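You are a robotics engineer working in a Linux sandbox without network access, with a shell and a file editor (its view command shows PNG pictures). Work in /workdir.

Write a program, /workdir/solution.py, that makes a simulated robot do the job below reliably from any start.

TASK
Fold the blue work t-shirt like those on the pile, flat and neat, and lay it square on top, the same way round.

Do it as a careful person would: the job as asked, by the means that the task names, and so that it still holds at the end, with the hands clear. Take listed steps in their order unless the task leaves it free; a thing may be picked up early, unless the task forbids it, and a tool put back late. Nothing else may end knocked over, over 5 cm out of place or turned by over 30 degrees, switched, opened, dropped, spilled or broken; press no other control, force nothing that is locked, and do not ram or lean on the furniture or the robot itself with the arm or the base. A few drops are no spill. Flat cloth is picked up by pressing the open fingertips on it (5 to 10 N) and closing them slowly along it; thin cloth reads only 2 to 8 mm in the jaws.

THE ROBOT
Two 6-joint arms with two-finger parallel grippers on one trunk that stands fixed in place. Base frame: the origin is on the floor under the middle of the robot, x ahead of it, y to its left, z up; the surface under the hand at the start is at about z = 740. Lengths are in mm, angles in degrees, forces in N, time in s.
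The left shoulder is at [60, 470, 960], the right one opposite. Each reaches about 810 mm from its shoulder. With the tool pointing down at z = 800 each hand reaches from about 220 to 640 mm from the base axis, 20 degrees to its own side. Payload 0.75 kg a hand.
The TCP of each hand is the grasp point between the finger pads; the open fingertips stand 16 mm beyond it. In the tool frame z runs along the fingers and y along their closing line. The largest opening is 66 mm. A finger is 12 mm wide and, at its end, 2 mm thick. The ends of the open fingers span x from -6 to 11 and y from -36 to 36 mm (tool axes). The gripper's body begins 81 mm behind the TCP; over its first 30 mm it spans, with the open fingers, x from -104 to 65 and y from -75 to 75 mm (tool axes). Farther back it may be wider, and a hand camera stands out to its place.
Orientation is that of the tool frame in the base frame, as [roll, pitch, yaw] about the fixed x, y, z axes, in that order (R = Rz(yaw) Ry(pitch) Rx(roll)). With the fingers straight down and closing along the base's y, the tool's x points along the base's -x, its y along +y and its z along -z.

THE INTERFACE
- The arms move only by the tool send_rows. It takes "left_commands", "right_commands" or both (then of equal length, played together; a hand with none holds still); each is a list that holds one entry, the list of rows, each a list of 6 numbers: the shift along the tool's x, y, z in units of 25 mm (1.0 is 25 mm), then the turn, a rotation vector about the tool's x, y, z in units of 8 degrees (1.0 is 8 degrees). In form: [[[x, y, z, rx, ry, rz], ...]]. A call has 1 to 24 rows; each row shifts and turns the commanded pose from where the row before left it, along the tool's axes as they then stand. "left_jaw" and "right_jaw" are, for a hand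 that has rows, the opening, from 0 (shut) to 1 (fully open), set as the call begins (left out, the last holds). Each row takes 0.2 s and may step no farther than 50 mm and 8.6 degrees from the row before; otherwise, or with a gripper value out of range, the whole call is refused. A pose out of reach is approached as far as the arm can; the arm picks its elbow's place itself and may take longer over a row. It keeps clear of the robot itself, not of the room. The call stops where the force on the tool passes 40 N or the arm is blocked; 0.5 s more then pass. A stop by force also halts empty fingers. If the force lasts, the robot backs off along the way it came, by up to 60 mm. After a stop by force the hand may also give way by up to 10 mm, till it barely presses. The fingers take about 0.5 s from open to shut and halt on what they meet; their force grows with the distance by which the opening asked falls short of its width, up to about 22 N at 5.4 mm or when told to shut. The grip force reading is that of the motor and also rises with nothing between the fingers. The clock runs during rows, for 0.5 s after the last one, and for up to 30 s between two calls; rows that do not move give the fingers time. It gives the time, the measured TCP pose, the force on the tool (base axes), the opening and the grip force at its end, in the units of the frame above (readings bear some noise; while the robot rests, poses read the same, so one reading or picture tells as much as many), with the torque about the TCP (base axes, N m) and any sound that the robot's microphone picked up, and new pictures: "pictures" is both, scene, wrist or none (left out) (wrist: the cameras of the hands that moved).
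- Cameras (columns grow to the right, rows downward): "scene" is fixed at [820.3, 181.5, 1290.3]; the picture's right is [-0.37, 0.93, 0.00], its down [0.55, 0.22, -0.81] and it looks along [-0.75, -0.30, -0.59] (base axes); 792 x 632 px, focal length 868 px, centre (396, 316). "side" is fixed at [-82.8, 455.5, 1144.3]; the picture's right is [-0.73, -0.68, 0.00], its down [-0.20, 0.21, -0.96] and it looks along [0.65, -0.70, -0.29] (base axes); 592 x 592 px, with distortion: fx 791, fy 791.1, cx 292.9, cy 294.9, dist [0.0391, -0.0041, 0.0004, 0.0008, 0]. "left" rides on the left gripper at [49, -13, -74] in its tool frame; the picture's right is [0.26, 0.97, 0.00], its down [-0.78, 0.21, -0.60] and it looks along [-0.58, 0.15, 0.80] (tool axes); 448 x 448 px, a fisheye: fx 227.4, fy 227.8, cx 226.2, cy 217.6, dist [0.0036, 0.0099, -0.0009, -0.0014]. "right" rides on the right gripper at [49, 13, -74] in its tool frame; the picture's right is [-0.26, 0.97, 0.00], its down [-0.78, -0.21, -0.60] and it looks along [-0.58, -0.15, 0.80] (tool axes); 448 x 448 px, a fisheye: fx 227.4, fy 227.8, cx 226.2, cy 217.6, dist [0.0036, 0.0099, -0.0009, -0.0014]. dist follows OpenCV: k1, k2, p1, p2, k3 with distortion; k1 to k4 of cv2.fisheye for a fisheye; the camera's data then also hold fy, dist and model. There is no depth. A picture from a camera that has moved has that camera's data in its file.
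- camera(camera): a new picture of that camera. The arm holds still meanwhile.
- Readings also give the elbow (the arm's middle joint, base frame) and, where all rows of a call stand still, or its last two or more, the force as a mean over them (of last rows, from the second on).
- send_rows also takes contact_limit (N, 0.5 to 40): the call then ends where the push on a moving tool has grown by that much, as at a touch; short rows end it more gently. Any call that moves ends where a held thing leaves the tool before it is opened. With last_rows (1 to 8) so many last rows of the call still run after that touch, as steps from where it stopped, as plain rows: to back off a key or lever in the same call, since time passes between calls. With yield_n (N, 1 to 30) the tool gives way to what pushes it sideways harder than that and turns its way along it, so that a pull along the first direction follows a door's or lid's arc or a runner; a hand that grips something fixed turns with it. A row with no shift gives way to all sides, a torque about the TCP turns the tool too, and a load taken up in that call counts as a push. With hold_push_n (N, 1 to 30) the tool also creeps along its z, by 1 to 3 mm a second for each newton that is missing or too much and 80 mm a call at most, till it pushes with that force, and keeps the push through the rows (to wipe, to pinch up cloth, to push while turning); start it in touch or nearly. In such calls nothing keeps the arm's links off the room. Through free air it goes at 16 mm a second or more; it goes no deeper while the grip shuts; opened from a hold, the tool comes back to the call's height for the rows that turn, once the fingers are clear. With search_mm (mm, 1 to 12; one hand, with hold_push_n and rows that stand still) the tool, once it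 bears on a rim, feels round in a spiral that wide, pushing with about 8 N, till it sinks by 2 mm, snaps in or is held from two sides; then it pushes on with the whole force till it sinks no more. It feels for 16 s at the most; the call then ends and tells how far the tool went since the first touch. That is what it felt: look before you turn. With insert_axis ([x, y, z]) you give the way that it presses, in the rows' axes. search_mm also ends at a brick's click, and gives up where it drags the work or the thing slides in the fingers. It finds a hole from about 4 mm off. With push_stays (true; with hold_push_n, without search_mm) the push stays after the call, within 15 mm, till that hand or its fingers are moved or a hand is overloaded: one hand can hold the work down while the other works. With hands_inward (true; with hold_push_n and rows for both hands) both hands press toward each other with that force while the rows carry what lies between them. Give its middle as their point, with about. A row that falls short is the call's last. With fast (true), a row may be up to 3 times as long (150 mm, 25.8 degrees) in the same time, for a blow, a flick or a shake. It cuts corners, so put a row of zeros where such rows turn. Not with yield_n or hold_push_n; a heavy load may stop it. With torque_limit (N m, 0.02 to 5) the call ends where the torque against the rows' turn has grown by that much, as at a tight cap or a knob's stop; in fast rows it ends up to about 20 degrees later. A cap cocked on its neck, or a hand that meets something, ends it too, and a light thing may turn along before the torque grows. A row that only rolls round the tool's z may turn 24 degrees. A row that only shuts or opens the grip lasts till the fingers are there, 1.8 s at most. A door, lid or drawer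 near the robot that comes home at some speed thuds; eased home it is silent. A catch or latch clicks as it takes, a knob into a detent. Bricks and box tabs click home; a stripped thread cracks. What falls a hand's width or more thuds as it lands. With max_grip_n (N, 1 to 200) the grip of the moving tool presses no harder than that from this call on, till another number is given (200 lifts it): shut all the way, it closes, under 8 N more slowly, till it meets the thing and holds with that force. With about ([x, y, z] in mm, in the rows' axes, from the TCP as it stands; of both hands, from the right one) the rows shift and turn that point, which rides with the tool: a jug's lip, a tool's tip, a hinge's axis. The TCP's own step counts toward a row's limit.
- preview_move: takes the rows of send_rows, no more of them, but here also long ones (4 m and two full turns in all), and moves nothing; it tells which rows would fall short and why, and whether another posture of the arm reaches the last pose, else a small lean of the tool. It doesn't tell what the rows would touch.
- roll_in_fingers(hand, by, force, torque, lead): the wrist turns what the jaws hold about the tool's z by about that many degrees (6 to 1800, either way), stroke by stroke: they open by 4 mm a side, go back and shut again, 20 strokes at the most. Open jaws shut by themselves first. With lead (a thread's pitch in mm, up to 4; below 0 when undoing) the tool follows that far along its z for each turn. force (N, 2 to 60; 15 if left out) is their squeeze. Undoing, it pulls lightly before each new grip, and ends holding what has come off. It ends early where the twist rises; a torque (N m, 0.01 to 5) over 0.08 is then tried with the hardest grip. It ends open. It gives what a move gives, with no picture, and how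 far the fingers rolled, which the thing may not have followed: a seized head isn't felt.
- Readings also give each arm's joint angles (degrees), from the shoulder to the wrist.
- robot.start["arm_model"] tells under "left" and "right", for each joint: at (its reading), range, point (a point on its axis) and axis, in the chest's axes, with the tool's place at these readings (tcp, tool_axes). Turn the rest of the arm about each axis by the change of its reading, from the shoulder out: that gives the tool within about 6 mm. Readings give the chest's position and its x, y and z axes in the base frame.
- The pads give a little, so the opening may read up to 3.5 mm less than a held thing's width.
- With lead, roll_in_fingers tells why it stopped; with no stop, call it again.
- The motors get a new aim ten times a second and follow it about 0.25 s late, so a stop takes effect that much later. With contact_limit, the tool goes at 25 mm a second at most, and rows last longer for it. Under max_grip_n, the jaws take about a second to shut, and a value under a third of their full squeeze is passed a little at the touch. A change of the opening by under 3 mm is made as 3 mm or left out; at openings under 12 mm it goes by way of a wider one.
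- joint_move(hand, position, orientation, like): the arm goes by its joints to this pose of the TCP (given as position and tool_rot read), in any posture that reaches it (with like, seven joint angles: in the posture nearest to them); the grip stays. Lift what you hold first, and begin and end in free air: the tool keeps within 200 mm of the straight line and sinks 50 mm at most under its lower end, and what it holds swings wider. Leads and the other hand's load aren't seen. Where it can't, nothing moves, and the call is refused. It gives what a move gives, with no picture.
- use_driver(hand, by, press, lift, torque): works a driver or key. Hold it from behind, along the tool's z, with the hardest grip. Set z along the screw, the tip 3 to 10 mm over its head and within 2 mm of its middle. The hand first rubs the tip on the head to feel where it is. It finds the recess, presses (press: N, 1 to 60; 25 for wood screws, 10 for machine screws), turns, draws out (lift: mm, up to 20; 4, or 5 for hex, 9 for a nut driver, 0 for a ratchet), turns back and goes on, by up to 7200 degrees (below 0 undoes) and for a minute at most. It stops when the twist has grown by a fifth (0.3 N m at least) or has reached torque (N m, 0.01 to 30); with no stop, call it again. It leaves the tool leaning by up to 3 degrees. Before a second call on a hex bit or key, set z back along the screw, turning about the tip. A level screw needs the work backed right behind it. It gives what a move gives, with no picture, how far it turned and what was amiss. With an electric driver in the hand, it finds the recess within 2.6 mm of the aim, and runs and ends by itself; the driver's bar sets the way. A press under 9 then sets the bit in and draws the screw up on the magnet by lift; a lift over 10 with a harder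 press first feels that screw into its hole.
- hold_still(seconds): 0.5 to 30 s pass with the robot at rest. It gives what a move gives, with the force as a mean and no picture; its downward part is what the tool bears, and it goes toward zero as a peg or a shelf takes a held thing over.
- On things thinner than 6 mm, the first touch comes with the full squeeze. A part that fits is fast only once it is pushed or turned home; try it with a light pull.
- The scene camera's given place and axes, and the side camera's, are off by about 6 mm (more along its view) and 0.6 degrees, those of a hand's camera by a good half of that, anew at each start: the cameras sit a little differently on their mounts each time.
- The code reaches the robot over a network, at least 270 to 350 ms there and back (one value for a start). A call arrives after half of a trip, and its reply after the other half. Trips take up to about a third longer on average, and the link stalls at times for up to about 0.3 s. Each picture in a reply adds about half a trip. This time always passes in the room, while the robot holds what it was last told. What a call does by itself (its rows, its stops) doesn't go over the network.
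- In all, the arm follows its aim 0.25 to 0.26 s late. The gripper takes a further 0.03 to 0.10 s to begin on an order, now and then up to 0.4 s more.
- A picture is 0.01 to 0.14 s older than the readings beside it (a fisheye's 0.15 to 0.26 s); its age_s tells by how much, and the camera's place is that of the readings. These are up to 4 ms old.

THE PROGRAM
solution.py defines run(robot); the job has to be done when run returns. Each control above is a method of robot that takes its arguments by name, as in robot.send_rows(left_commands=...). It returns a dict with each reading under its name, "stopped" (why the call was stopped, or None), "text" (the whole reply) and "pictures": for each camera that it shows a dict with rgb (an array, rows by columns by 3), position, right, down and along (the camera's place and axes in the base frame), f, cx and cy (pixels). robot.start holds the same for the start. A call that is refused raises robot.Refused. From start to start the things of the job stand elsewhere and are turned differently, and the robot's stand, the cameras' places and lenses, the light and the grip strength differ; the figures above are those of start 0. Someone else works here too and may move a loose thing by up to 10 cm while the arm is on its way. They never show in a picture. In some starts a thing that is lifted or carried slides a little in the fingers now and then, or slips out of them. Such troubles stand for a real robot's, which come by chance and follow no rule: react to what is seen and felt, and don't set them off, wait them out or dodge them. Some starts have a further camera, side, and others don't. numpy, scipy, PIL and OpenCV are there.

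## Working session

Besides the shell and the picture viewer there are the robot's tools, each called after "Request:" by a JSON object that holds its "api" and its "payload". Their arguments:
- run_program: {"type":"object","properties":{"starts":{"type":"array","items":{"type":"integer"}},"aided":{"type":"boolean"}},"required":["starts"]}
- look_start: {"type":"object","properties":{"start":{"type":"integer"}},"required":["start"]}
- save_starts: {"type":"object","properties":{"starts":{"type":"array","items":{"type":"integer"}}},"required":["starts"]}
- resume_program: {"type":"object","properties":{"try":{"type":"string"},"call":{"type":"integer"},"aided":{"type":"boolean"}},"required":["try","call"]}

Start 0 reads:
clock: 0.0
left_position: [391.5, 142.4, 976.1]
left_tool_rot: [179.3, -0.7, 179.8]
left_wrist_force: [-0.1, -0.1, -0.2]
left_torque: [-0.02, -0.02, 0.03]
left_gripper_width: 66.0
left_gripper_force: 0.1
left_joint angles: [44.6, 23.0, 0.0, 74.1, 0.0, 83.9, 44.4]
left_elbow: [182.0, 349.0, 1213.0]
right_position: [306.4, -176.3, 1060.5]
right_tool_rot: [-179.4, -0.6, -179.9]
right_wrist_force: [0.1, 0.3, 0.3]
right_torque: [0.02, -0.01, 0.04]
right_gripper_width: 66.0
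right_gripper_force: 0.0
right_joint angles: [50.0, 5.1, 0.0, 83.6, 0.1, 92.1, 49.8]
right_elbow: [115.0, -404.1, 1252.9]
chest position: [0.1, 0.0, 960.3]
chest axes: [[1.0, -0.0004, 0.0], [0.0004, 1.0, 0.0], [0.0, 0.0, 1.0]]
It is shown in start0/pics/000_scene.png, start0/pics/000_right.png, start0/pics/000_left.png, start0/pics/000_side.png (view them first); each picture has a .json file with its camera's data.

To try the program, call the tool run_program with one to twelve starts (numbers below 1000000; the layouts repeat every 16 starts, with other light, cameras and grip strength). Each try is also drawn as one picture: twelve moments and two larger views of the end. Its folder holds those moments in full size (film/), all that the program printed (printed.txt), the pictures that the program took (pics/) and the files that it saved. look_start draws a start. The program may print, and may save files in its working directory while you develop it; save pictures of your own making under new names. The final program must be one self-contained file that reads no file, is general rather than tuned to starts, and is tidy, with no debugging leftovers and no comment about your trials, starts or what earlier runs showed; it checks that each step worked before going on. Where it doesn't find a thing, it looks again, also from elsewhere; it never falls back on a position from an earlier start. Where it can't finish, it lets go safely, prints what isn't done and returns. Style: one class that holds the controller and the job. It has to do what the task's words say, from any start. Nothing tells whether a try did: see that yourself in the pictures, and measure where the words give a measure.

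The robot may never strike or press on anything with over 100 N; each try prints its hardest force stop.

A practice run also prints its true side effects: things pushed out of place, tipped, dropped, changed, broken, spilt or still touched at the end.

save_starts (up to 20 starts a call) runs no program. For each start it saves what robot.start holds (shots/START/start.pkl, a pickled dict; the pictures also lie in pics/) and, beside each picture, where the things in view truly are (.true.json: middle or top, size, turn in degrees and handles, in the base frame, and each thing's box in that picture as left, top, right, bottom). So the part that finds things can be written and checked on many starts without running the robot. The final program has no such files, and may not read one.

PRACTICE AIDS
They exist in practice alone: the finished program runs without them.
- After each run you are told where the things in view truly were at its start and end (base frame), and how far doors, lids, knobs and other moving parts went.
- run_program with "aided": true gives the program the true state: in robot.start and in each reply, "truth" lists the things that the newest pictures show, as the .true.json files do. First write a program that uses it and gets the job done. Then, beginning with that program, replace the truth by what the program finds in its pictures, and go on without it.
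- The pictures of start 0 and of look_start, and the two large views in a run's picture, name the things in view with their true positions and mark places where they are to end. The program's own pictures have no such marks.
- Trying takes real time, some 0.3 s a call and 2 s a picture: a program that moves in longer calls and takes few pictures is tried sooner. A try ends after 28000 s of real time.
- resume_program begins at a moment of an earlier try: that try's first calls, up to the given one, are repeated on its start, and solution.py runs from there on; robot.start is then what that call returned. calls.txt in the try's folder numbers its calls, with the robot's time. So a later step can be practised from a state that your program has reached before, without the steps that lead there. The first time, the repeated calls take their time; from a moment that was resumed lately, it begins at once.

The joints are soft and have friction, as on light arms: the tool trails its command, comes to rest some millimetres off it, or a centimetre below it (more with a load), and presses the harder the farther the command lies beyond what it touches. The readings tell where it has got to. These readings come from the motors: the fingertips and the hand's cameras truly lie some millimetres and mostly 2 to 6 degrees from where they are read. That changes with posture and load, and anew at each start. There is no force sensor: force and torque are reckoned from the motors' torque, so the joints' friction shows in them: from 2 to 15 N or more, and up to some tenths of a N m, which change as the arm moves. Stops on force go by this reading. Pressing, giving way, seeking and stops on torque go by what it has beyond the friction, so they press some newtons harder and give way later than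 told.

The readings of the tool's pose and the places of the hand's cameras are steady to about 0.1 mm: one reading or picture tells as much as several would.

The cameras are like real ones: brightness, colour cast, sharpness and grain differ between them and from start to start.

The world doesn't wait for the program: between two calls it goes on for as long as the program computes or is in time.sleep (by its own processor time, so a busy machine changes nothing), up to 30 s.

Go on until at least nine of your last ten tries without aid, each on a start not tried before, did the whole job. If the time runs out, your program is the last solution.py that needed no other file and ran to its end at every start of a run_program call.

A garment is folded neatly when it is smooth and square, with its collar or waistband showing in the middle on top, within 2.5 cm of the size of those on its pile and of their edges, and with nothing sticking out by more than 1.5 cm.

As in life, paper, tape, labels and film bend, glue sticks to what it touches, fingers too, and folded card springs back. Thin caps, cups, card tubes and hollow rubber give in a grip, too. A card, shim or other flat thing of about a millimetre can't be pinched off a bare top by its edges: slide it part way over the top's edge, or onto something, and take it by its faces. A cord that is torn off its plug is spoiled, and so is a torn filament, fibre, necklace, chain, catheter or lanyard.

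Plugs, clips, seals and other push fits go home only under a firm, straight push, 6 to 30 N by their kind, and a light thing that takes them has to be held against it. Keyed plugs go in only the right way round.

```bash
cd /workdir; ls -laR . | head -50; cat start0/pics/*.json; nproc; free -g; python3 -V; pip list 2>/dev/null
```

```text
.:
total 16
drwxr-xr-x  4 agent agent 4096 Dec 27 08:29 .
drwxr-xr-x 22 root  root  4096 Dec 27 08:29 ..
drwxr-xr-x  2 agent agent 4096 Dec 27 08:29 pics
drwxr-xr-x  3 agent agent 4096 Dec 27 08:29 start0

./pics:
total 8
drwxr-xr-x 2 agent agent 4096 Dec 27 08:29 .
drwxr-xr-x 4 agent agent 4096 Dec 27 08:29 ..

./start0:
total 12
drwxr-xr-x 3 agent agent 4096 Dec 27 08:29 .
drwxr-xr-x 4 agent agent 4096 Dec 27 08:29 ..
drwxr-xr-x 2 agent agent 4096 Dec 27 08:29 pics

./start0/pics:
total 1668
drwxr-xr-x 2 agent agent   4096 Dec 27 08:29 .
drwxr-xr-x 3 agent agent   4096 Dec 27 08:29 ..
-rw-r--r-- 1 agent agent    273 Jan  1  1970 000_left.json
-rw-r--r-- 1 agent agent 295619 Jan  1  1970 000_left.png
-rw-r--r-- 1 agent agent    276 Jan  1  1970 000_right.json
-rw-r--r-- 1 agent agent 232494 Jan  1  1970 000_right.png
-rw-r--r-- 1 agent agent    196 Jan  1  1970 000_scene.json
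-rw-r--r-- 1 agent agent 721889 Jan  1  1970 000_scene.png
-rw-r--r-- 1 agent agent    274 Jan  1  1970 000_side.json
-rw-r--r-- 1 agent agent 424798 Jan  1  1970 000_side.png
{"position": [343.4, 128.1, 1051.3], "right": [-0.2529, 0.9674, 0.0158], "down": [0.7827, 0.1951, 0.5909], "along": [0.5686, 0.1618, -0.8065], "f": 227.4, "cx": 226.2, "cy": 217.6, "fy": 227.8, "dist": [0.0036, 0.0099, -0.0009, -0.0014], "model": "fisheye", "age_s": 0.177}{"position": [258.8, -163.4, 1134.5], "right": [0.2531, 0.9674, -0.0107], "down": [0.7811, -0.1978, 0.5922], "along": [0.5708, -0.1584, -0.8057], "f": 227.4, "cx": 226.2, "cy": 217.6, "fy": 227.8, "dist": [0.0036, 0.0099, -0.0009, -0.0014], "model": "fisheye", "age_s": 0.165}{"position": [820.3, 181.5, 1290.3], "right": [-0.3711, 0.9286, 0.0], "down": [0.5482, 0.2191, -0.8071], "along": [-0.7495, -0.2996, -0.5904], "f": 868.2, "cx": 396.0, "cy": 316.0, "age_s": 0.023}{"position": [-82.8, 455.5, 1144.3], "right": [-0.7322, -0.6811, 0.0], "down": [-0.199, 0.2139, -0.9564], "along": [0.6514, -0.7002, -0.2921], "f": 791.0, "cx": 292.9, "cy": 294.9, "fy": 791.1, "dist": [0.0391, -0.0041, 0.0004, 0.0008, 0], "model": "radial", "age_s": 0.032}2
               total        used        free      shared  buff/cache   available
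Mem:               3           0           3           0           0           3
Swap:              0           0           0
Python 3.13.15
```

View /workdir/start0/pics/000_scene.png

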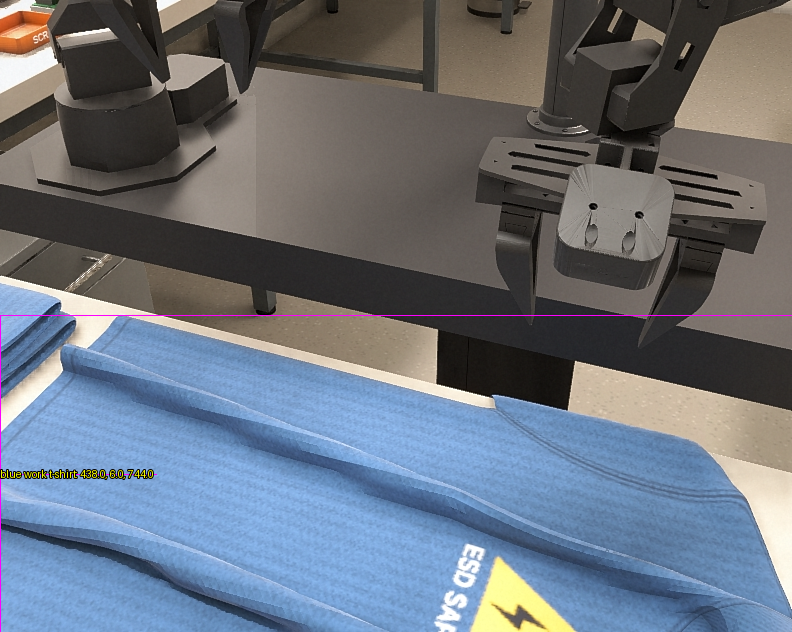

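View /workdir/start0/pics/000_right.png

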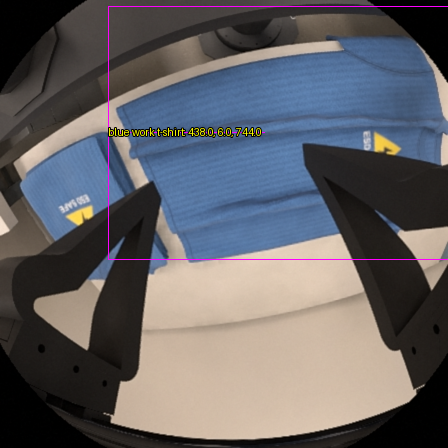

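View /workdir/start0/pics/000_left.png

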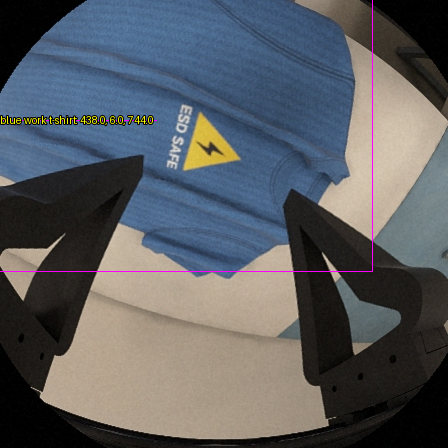

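View /workdir/start0/pics/000_side.png

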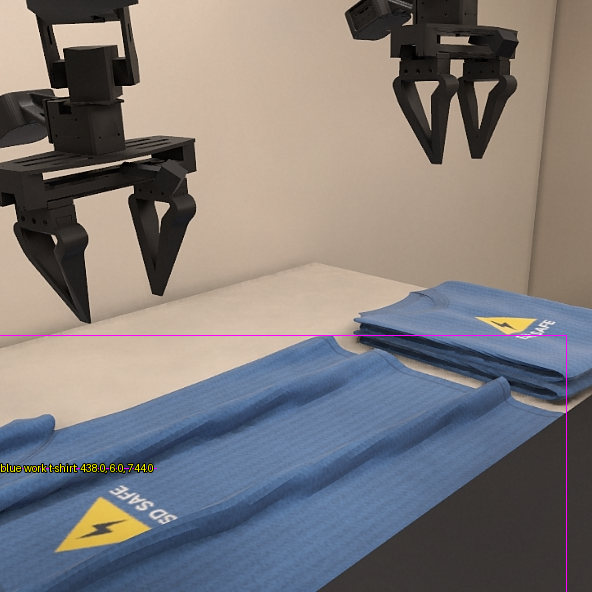

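Request:
{"api": "save_starts", "payload": {"starts": [0,1,2,3,4,5,6,7,8,9,10,11,12,13,14,15]}}

```text
shots/0: start.pkl, pics/000_scene.true.json, pics/000_right.true.json, pics/000_left.true.json, pics/000_side.true.json
shots/1: start.pkl, pics/000_scene.true.json, pics/000_right.true.json, pics/000_left.true.json, pics/000_side.true.json
shots/2: start.pkl, pics/000_scene.true.json, pics/000_right.true.json, pics/000_left.true.json, pics/000_side.true.json
shots/3: start.pkl, pics/000_scene.true.json, pics/000_right.true.json, pics/000_left.true.json, pics/000_side.true.json
shots/4: start.pkl, pics/000_scene.true.json, pics/000_right.true.json, pics/000_left.true.json, pics/000_side.true.json
shots/5: start.pkl, pics/000_scene.true.json, pics/000_right.true.json, pics/000_left.true.json, pics/000_side.true.json
shots/6: start.pkl, pics/000_scene.true.json, pics/000_right.true.json, pics/000_left.true.json, pics/000_side.true.json
shots/7: start.pkl, pics/000_scene.true.json, pics/000_right.true.json, pics/000_left.true.json, pics/000_side.true.json
shots/8: start.pkl, pics/000_scene.true.json, pics/000_right.true.json, pics/000_left.true.json, pics/000_side.true.json
shots/9: start.pkl, pics/000_scene.true.json, pics/000_right.true.json, pics/000_left.true.json, pics/000_side.true.json
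shots/10: start.pkl, pics/000_scene.true.json, pics/000_right.true.json, pics/000_left.true.json, pics/000_side.true.json
shots/11: start.pkl, pics/000_scene.true.json, pics/000_right.true.json, pics/000_left.true.json, pics/000_side.true.json
shots/12: start.pkl, pics/000_scene.true.json, pics/000_right.true.json, pics/000_left.true.json, pics/000_side.true.json
shots/13: start.pkl, pics/000_scene.true.json, pics/000_right.true.json, pics/000_left.true.json, pics/000_side.true.json
shots/14: start.pkl, pics/000_scene.true.json, pics/000_right.true.json, pics/000_left.true.json, pics/000_side.true.json
shots/15: start.pkl, pics/000_scene.true.json, pics/000_right.true.json, pics/000_left.true.json, pics/000_side.true.json
```

Request:
{"api": "look_start", "payload": {"start": 1}}

```text
clock: 0.0
left_position: [282.0, 63.1, 1075.9]
left_tool_rot: [179.1, -0.5, 179.8]
left_wrist_force: [0.4, 0.5, -0.2]
left_torque: [-0.03, 0.0, -0.01]
left_gripper_width: 65.9
left_gripper_force: 0.1
left_joint angles: [61.4, 23.4, 0.0, 54.2, 0.0, 103.3, 61.2]
left_elbow: [142.8, 317.0, 1212.0]
right_position: [337.7, -246.0, 1020.6]
right_tool_rot: [-179.5, -0.5, -179.8]
right_wrist_force: [-0.1, 0.2, 0.5]
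right_torque: [0.04, 0.02, -0.05]
right_gripper_width: 65.9
right_gripper_force: 0.1
right_joint angles: [39.0, 0.5, 0.0, 97.0, -0.1, 83.3, 38.8]
right_elbow: [107.9, -431.1, 1260.2]
chest position: [-0.2, -0.1, 959.9]
chest axes: [[1.0, 0.0, 0.0], [0.0, 1.0, 0.0], [0.0, 0.0, 1.0]]
pictures: runs/002_start1/pics/000_scene.png, runs/002_start1/pics/000_right.png, runs/002_start1/pics/000_left.png, runs/002_start1/pics/000_side.png
```

```bash
cd /workdir; ls shots/0 shots/0/pics; for i in $(seq 0 15); do echo $i; cat shots/$i/pics/000_right.true.json; echo; done; python3 -c "
import pickle
d=pickle.load(open('shots/0/start.pkl','rb'))
for k,v in d.items():
    if k=='pictures':
        for c,p in v.items(): print(c,{a:(b if a!='rgb' else b.shape) for a,b in p.items()})
    else: print(k,repr(v))
"; python3 -c "
import numpy, scipy, cv2, PIL; print(numpy.__version__, scipy.__version__, cv2.__version__, PIL.__version__)"; python3 -c "import matplotlib"; python3 -c "import mujoco"; which gcc g++ cc
```

```text
shots/0:
pics
start.pkl

shots/0/pics:
000_left.json
000_left.png
000_left.true.json
000_right.json
000_right.png
000_right.true.json
000_scene.json
000_scene.png
000_scene.true.json
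000_side.json
000_side.png
000_side.true.json
0
{"time_s": 0.0, "things": [{"name": "blue work t-shirt", "centre": [438.0, 6.0, 744.0], "corners": [[238.0, -364.0, 742.0], [611.0, -353.0, 754.0], [620.0, 268.0, 745.0], [212.0, 227.0, 738.0]], "top_z": 781.0, "own_corners": [[238.0, -364.0, 742.0], [605.0, -352.0, 742.0], [695.0, 200.0, 742.0], [211.0, 178.0, 658.0]], "lies_open": 0.78, "neck": [445.0, 316.0, 742.0], "box": [108, 6, 460, 259]}]}
1
{"time_s": 0.0, "things": [{"name": "blue work t-shirt", "centre": [438.0, -94.0, 744.0], "corners": [[238.0, -464.0, 742.0], [611.0, -453.0, 754.0], [620.0, 168.0, 745.0], [212.0, 127.0, 738.0]], "top_z": 781.0, "own_corners": [[238.0, -464.0, 742.0], [605.0, -451.0, 742.0], [694.0, 100.0, 742.0], [211.0, 78.0, 658.0]], "lies_open": 0.78, "neck": [445.0, 216.0, 742.0], "box": [73, -18, 465, 266]}]}
2
{"time_s": 0.0, "things": [{"name": "blue work t-shirt", "centre": [438.0, 6.0, 744.0], "corners": [[238.0, -364.0, 742.0], [611.0, -353.0, 754.0], [620.0, 268.0, 745.0], [212.0, 227.0, 738.0]], "top_z": 781.0, "own_corners": [[238.0, -364.0, 742.0], [605.0, -352.0, 742.0], [695.0, 200.0, 742.0], [211.0, 178.0, 658.0]], "lies_open": 0.78, "neck": [445.0, 316.0, 742.0], "box": [73, -34, 488, 251]}, {"name": "folded blue t-shirt", "centre": [450.0, -526.0, 769.0], "size": [286.0, 372.0, 20.0], "yaw": -87.0, "tilt": 0, "foot_top_z": [760.0, 779.0], "box": [-8, 82, 167, 283]}, {"name": "folded blue t-shirt", "centre": [444.0, -521.0, 750.0], "size": [286.0, 372.0, 20.0], "yaw": -90.0, "tilt": 0, "foot_top_z": [740.0, 760.0], "box": [-5, 78, 169, 254]}]}
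3
{"time_s": 0.0, "things": [{"name": "blue work t-shirt", "centre": [438.0, -44.0, 744.0], "corners": [[238.0, -414.0, 742.0], [611.0, -403.0, 754.0], [620.0, 218.0, 745.0], [212.0, 177.0, 738.0]], "top_z": 781.0, "own_corners": [[238.0, -414.0, 742.0], [605.0, -402.0, 742.0], [695.0, 150.0, 742.0], [211.0, 128.0, 658.0]], "lies_open": 0.78, "neck": [445.0, 266.0, 742.0], "box": [56, -30, 487, 260]}, {"name": "folded blue t-shirt", "centre": [476.0, -575.0, 769.0], "size": [286.0, 372.0, 20.0], "yaw": -88.0, "tilt": 0, "foot_top_z": [760.0, 779.0], "box": [3, 132, 165, 301]}, {"name": "folded blue t-shirt", "centre": [470.0, -570.0, 750.0], "size": [286.0, 372.0, 20.0], "yaw": -91.0, "tilt": 0, "foot_top_z": [740.0, 760.0], "box": [4, 124, 168, 274]}]}
4
{"time_s": 0.0, "things": [{"name": "blue work t-shirt", "centre": [438.0, 6.0, 744.0], "corners": [[238.0, -364.0, 742.0], [611.0, -353.0, 754.0], [620.0, 268.0, 745.0], [212.0, 227.0, 738.0]], "top_z": 781.0, "own_corners": [[238.0, -364.0, 742.0], [605.0, -352.0, 742.0], [695.0, 200.0, 742.0], [211.0, 178.0, 658.0]], "lies_open": 0.78, "neck": [445.0, 316.0, 742.0], "box": [48, -28, 488, 247]}, {"name": "folded blue t-shirt", "centre": [513.0, -540.0, 769.0], "size": [286.0, 372.0, 20.0], "yaw": -90.0, "tilt": 0, "foot_top_z": [760.0, 779.0], "box": [-7, 122, 170, 315]}, {"name": "folded blue t-shirt", "centre": [507.0, -534.0, 750.0], "size": [286.0, 372.0, 20.0], "yaw": -93.0, "tilt": 0, "foot_top_z": [740.0, 760.0], "box": [-6, 115, 171, 279]}]}
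5
{"time_s": 0.0, "things": [{"name": "blue work t-shirt", "centre": [438.0, -94.0, 744.0], "corners": [[238.0, -464.0, 742.0], [611.0, -453.0, 754.0], [620.0, 168.0, 745.0], [212.0, 127.0, 738.0]], "top_z": 781.0, "own_corners": [[238.0, -464.0, 742.0], [605.0, -452.0, 742.0], [695.0, 100.0, 742.0], [211.0, 78.0, 658.0]], "lies_open": 0.78, "neck": [445.0, 216.0, 742.0], "box": [81, -35, 488, 219]}, {"name": "folded blue t-shirt", "centre": [516.0, -625.0, 769.0], "size": [286.0, 372.0, 20.0], "yaw": -90.0, "tilt": 0, "foot_top_z": [760.0, 779.0], "box": [2, 71, 184, 269]}, {"name": "folded blue t-shirt", "centre": [510.0, -619.0, 750.0], "size": [286.0, 372.0, 20.0], "yaw": -92.0, "tilt": 0, "foot_top_z": [740.0, 760.0], "box": [7, 69, 185, 243]}]}
6
{"time_s": 0.0, "things": [{"name": "blue work t-shirt", "centre": [438.0, -94.0, 744.0], "corners": [[238.0, -464.0, 742.0], [611.0, -453.0, 754.0], [620.0, 168.0, 745.0], [212.0, 127.0, 738.0]], "top_z": 781.0, "own_corners": [[238.0, -464.0, 742.0], [605.0, -451.0, 742.0], [694.0, 100.0, 742.0], [211.0, 78.0, 658.0]], "lies_open": 0.78, "neck": [445.0, 216.0, 742.0], "box": [117, -40, 488, 229]}, {"name": "folded blue t-shirt", "centre": [456.0, -632.0, 769.0], "size": [286.0, 372.0, 20.0], "yaw": -91.0, "tilt": 0, "foot_top_z": [760.0, 779.0], "box": [15, 60, 204, 264]}, {"name": "folded blue t-shirt", "centre": [450.0, -626.0, 750.0], "size": [286.0, 372.0, 20.0], "yaw": -94.0, "tilt": 0, "foot_top_z": [740.0, 760.0], "box": [19, 58, 204, 233]}]}
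7
{"time_s": 0.0, "things": [{"name": "blue work t-shirt", "centre": [438.0, -44.0, 744.0], "corners": [[238.0, -414.0, 742.0], [611.0, -403.0, 754.0], [620.0, 218.0, 745.0], [212.0, 177.0, 738.0]], "top_z": 781.0, "own_corners": [[238.0, -414.0, 742.0], [605.0, -402.0, 742.0], [695.0, 150.0, 742.0], [211.0, 128.0, 658.0]], "lies_open": 0.78, "neck": [445.0, 266.0, 742.0], "box": [38, -25, 487, 262]}]}
8
{"time_s": 0.0, "things": [{"name": "blue work t-shirt", "centre": [438.0, 56.0, 744.0], "corners": [[238.0, -314.0, 742.0], [611.0, -303.0, 754.0], [620.0, 318.0, 745.0], [212.0, 277.0, 738.0]], "top_z": 781.0, "own_corners": [[238.0, -314.0, 742.0], [605.0, -302.0, 742.0], [695.0, 250.0, 742.0], [211.0, 228.0, 658.0]], "lies_open": 0.78, "neck": [445.0, 366.0, 742.0], "box": [65, -32, 487, 254]}, {"name": "folded blue t-shirt", "centre": [461.0, -492.0, 769.0], "size": [286.0, 372.0, 20.0], "yaw": -90.0, "tilt": 0, "foot_top_z": [760.0, 779.0], "box": [-9, 99, 139, 285]}, {"name": "folded blue t-shirt", "centre": [455.0, -486.0, 750.0], "size": [286.0, 372.0, 20.0], "yaw": -92.0, "tilt": 0, "foot_top_z": [740.0, 760.0], "box": [-6, 96, 137, 214]}]}
9
{"time_s": 0.0, "things": [{"name": "blue work t-shirt", "centre": [438.0, -44.0, 744.0], "corners": [[238.0, -414.0, 742.0], [611.0, -403.0, 754.0], [620.0, 218.0, 745.0], [212.0, 177.0, 738.0]], "top_z": 781.0, "own_corners": [[238.0, -414.0, 742.0], [605.0, -402.0, 742.0], [695.0, 150.0, 742.0], [211.0, 128.0, 658.0]], "lies_open": 0.78, "neck": [445.0, 266.0, 742.0], "box": [53, -30, 488, 231]}, {"name": "folded blue t-shirt", "centre": [511.0, -576.0, 769.0], "size": [286.0, 372.0, 20.0], "yaw": -89.0, "tilt": 0, "foot_top_z": [760.0, 779.0], "box": [-1, 76, 189, 288]}, {"name": "folded blue t-shirt", "centre": [505.0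, -570.0, 750.0], "size": [286.0, 372.0, 20.0], "yaw": -92.0, "tilt": 0, "foot_top_z": [740.0, 760.0], "box": [2, 72, 190, 257]}]}
10
{"time_s": 0.0, "things": [{"name": "blue work t-shirt", "centre": [438.0, 56.0, 744.0], "corners": [[238.0, -314.0, 742.0], [611.0, -303.0, 754.0], [620.0, 318.0, 745.0], [212.0, 277.0, 738.0]], "top_z": 781.0, "own_corners": [[238.0, -314.0, 742.0], [605.0, -302.0, 742.0], [695.0, 250.0, 742.0], [211.0, 228.0, 658.0]], "lies_open": 0.78, "neck": [445.0, 366.0, 742.0], "box": [75, -29, 487, 262]}, {"name": "folded blue t-shirt", "centre": [433.0, -478.0, 769.0], "size": [286.0, 372.0, 20.0], "yaw": -89.0, "tilt": 0, "foot_top_z": [760.0, 779.0], "box": [-2, 118, 137, 277]}]}
11
{"time_s": 0.0, "things": [{"name": "blue work t-shirt", "centre": [438.0, -44.0, 744.0], "corners": [[238.0, -414.0, 742.0], [611.0, -403.0, 754.0], [620.0, 218.0, 745.0], [212.0, 177.0, 738.0]], "top_z": 781.0, "own_corners": [[238.0, -414.0, 742.0], [605.0, -402.0, 742.0], [695.0, 150.0, 742.0], [211.0, 128.0, 658.0]], "lies_open": 0.78, "neck": [445.0, 266.0, 742.0], "box": [84, -36, 488, 248]}, {"name": "folded blue t-shirt", "centre": [476.0, -583.0, 769.0], "size": [286.0, 372.0, 20.0], "yaw": -85.0, "tilt": 0, "foot_top_z": [760.0, 779.0], "box": [3, 92, 173, 294]}, {"name": "folded blue t-shirt", "centre": [469.0, -578.0, 750.0], "size": [286.0, 372.0, 20.0], "yaw": -88.0, "tilt": 0, "foot_top_z": [740.0, 760.0], "box": [6, 89, 174, 256]}]}
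12
{"time_s": 0.0, "things": [{"name": "blue work t-shirt", "centre": [438.0, 56.0, 744.0], "corners": [[238.0, -314.0, 742.0], [611.0, -303.0, 754.0], [620.0, 318.0, 745.0], [212.0, 277.0, 738.0]], "top_z": 781.0, "own_corners": [[238.0, -314.0, 742.0], [605.0, -302.0, 742.0], [695.0, 250.0, 742.0], [211.0, 228.0, 658.0]], "lies_open": 0.78, "neck": [445.0, 366.0, 742.0], "box": [51, -29, 488, 242]}, {"name": "folded blue t-shirt", "centre": [551.0, -494.0, 769.0], "size": [286.0, 372.0, 20.0], "yaw": -88.0, "tilt": 0, "foot_top_z": [760.0, 779.0], "box": [14, 148, 183, 303]}, {"name": "folded blue t-shirt", "centre": [545.0, -489.0, 750.0], "size": [286.0, 372.0, 20.0], "yaw": -90.0, "tilt": 0, "foot_top_z": [740.0, 760.0], "box": [18, 138, 184, 278]}]}
13
{"time_s": 0.0, "things": [{"name": "blue work t-shirt", "centre": [438.0, 106.0, 744.0], "corners": [[238.0, -264.0, 742.0], [611.0, -253.0, 754.0], [620.0, 368.0, 745.0], [212.0, 327.0, 738.0]], "top_z": 781.0, "own_corners": [[238.0, -264.0, 742.0], [605.0, -251.0, 742.0], [694.0, 300.0, 742.0], [211.0, 278.0, 658.0]], "lies_open": 0.78, "neck": [445.0, 416.0, 742.0], "box": [112, 36, 452, 266]}]}
14
{"time_s": 0.0, "things": [{"name": "blue work t-shirt", "centre": [438.0, -44.0, 744.0], "corners": [[238.0, -414.0, 742.0], [611.0, -403.0, 754.0], [620.0, 218.0, 745.0], [212.0, 177.0, 738.0]], "top_z": 781.0, "own_corners": [[238.0, -414.0, 742.0], [605.0, -401.0, 742.0], [694.0, 150.0, 742.0], [211.0, 128.0, 658.0]], "lies_open": 0.78, "neck": [445.0, 266.0, 742.0], "box": [61, -32, 488, 226]}, {"name": "folded blue t-shirt", "centre": [444.0, -588.0, 769.0], "size": [286.0, 372.0, 20.0], "yaw": -86.0, "tilt": 0, "foot_top_z": [760.0, 779.0], "box": [-16, 39, 157, 252]}, {"name": "folded blue t-shirt", "centre":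 [438.0, -583.0, 750.0], "size": [286.0, 372.0, 20.0], "yaw": -89.0, "tilt": 0, "foot_top_z": [740.0, 760.0], "box": [-13, 37, 162, 203]}]}
15
{"time_s": 0.0, "things": [{"name": "blue work t-shirt", "centre": [438.0, 6.0, 744.0], "corners": [[238.0, -364.0, 742.0], [611.0, -353.0, 754.0], [620.0, 268.0, 745.0], [212.0, 227.0, 738.0]], "top_z": 781.0, "own_corners": [[238.0, -364.0, 742.0], [605.0, -352.0, 742.0], [695.0, 200.0, 742.0], [211.0, 178.0, 658.0]], "lies_open": 0.78, "neck": [445.0, 316.0, 742.0], "box": [81, -14, 460, 255]}]}
stopped None
text 'clock: 0.0\nleft_position: [391.5, 142.4, 976.1]\nleft_tool_rot: [179.3, -0.7, 179.8]\nleft_wrist_force: [-0.1, -0.1, -0.2]\nleft_torque: [-0.02, -0.02, 0.03]\nleft_gripper_width: 66.0\nleft_gripper_force: 0.1\nleft_joint angles: [44.6, 23.0, 0.0, 74.1, 0.0, 83.9, 44.4]\nleft_elbow: [182.0, 349.0, 1213.0]\nright_position: [306.4, -176.3, 1060.5]\nright_tool_rot: [-179.4, -0.6, -179.9]\nright_wrist_force: [0.1, 0.3, 0.3]\nright_torque: [0.02, -0.01, 0.04]\nright_gripper_width: 66.0\nright_gripper_force: 0.0\nright_joint angles: [50.0, 5.1, 0.0, 83.6, 0.1, 92.1, 49.8]\nright_elbow: [115.0, -404.1, 1252.9]\nchest position: [0.1, 0.0, 960.3]\nchest axes: [[1.0, -0.0004, 0.0], [0.0004, 1.0, 0.0], [0.0, 0.0, 1.0]]'
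clock 0.0
left_position [391.5, 142.4, 976.1]
left_tool_rot [179.3, -0.7, 179.8]
left_wrist_force [-0.1, -0.1, -0.2]
left_torque [-0.02, -0.02, 0.03]
left_gripper_width 66.0
left_gripper_force 0.1
left_joint angles [44.6, 23.0, 0.0, 74.1, 0.0, 83.9, 44.4]
left_elbow [182.0, 349.0, 1213.0]
right_position [306.4, -176.3, 1060.5]
right_tool_rot [-179.4, -0.6, -179.9]
right_wrist_force [0.1, 0.3, 0.3]
right_torque [0.02, -0.01, 0.04]
right_gripper_width 66.0
right_gripper_force 0.0
right_joint angles [50.0, 5.1, 0.0, 83.6, 0.1, 92.1, 49.8]
right_elbow [115.0, -404.1, 1252.9]
chest position [0.1, 0.0, 960.3]
chest axes [[1.0, -0.0004, 0.0], [0.0004, 1.0, 0.0], [0.0, 0.0, 1.0]]
scene {'position': array([ 820.3,  181.5, 1290.3]), 'right': array([-0.3711,  0.9286,  0.    ]), 'down': array([ 0.5482,  0.2191, -0.8071]), 'along': array([-0.7495, -0.2996, -0.5904]), 'f': 868.2, 'cx': 396.0, 'cy': 316.0, 'age_s': 0.023, 'rgb': (632, 792, 3)}
right {'position': array([ 258.8, -163.4, 1134.5]), 'right': array([ 0.2531,  0.9674, -0.0107]), 'down': array([ 0.7811, -0.1978,  0.5922]), 'along': array([ 0.5708, -0.1584, -0.8057]), 'f': 227.4, 'cx': 226.2, 'cy': 217.6, 'fy': 227.8, 'dist': array([ 0.0036,  0.0099, -0.0009, -0.0014]), 'model': 'fisheye', 'age_s': 0.165, 'rgb': (448, 448, 3)}
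left {'position': array([ 343.4,  128.1, 1051.3]), 'right': array([-0.2529,  0.9674,  0.0158]), 'down': array([0.7827, 0.1951, 0.5909]), 'along': array([ 0.5686,  0.1618, -0.8065]), 'f': 227.4, 'cx': 226.2, 'cy': 217.6, 'fy': 227.8, 'dist': array([ 0.0036,  0.0099, -0.0009, -0.0014]), 'model': 'fisheye', 'age_s': 0.177, 'rgb': (448, 448, 3)}
side {'position': array([ -82.8,  455.5, 1144.3]), 'right': array([-0.7322, -0.6811,  0.    ]), 'down': array([-0.199 ,  0.2139, -0.9564]), 'along': array([ 0.6514, -0.7002, -0.2921]), 'f': 791.0, 'cx': 292.9, 'cy': 294.9, 'fy': 791.1, 'dist': array([ 0.0391, -0.0041,  0.0004,  0.0008,  0.    ]), 'model': 'radial', 'age_s': 0.032, 'rgb': (592, 592, 3)}
arm_model {'left': {'at': [44.64, 22.97, 0.0, 74.14, 0.02, 83.93, 44.42], 'range': [[-175.0, 175.0], [-104.0, 70.0], [0.0, 0.0], [2.0, 178.0], [-175.0, 175.0], [-105.0, 126.0], [-175.0, 175.0]], 'point': [[60.0, 470.0, -48.1], [60.0, 470.0, 0.0], [60.0, 470.0, 0.0], [182.3, 349.2, 253.0], [323.5, 209.8, 228.3], [394.1, 140.0, 215.9], [392.7, 141.3, 111.2]], 'axis': [[0.0, 0.0, -1.0], [0.7027, 0.7115, 0.0], [0.0, 0.0, 0.0], [0.7027, 0.7115, 0.0], [-0.7061, 0.6973, 0.1236], [0.7026, 0.7115, -0.0004], [0.0131, -0.0124, 0.9998]], 'slides': [False, False, False, False, False, False, False], 'tcp': [391.6, 142.5, 16.2], 'tool_axes': [[-0.9999, 0.003, 0.0124], [0.0031, 0.9999, 0.0123], [-0.0123, 0.0124, -0.9998]]}, 'right': {'at': [49.96, 5.14, 0.0, 83.58, 0.1, 92.1, 49.75], 'range': [[-175.0, 175.0], [-104.0, 70.0], [0.0, 0.0], [2.0, 178.0], [-175.0, 175.0], [-105.0, 126.0], [-175.0, 175.0]], 'point': [[60.0, -470.0, -48.0], [60.0, -470.0, 0.0], [60.0, -470.0, 0.0], [115.4, -404.0, 293.5], [244.1, -250.9, 297.9], [308.4, -174.4, 300.2], [307.3, -175.4, 195.4]], 'axis': [[0.0, 0.0, 1.0], [-0.7656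, 0.6433, 0.0], [0.0, 0.0, 0.0], [-0.7656, 0.6433, 0.0], [0.6431, 0.7654, 0.0223], [-0.7656, 0.6433, 0.0017], [-0.0105, -0.0098, -0.9999]], 'slides': [False, False, False, False, False, False, False], 'tcp': [306.4, -176.4, 100.4], 'tool_axes': [[-0.9999, -0.0029, 0.0097], [-0.003, 0.9999, -0.0098], [-0.0097, -0.0098, -0.9999]]}}
2.3.5 1.16.1 4.12.0 12.3.0Traceback (most recent call last):
  File "<string>", line 1, in <module>
    import matplotlib
ModuleNotFoundError: No module named 'matplotlib'
which: no gcc in (/usr/local/sbin:/usr/local/bin:/usr/sbin:/usr/bin:/sbin:/bin)
which: no g++ in (/usr/local/sbin:/usr/local/bin:/usr/sbin:/usr/bin:/sbin:/bin)
which: no cc in (/usr/local/sbin:/usr/local/bin:/usr/sbin:/usr/bin:/sbin:/bin)
```

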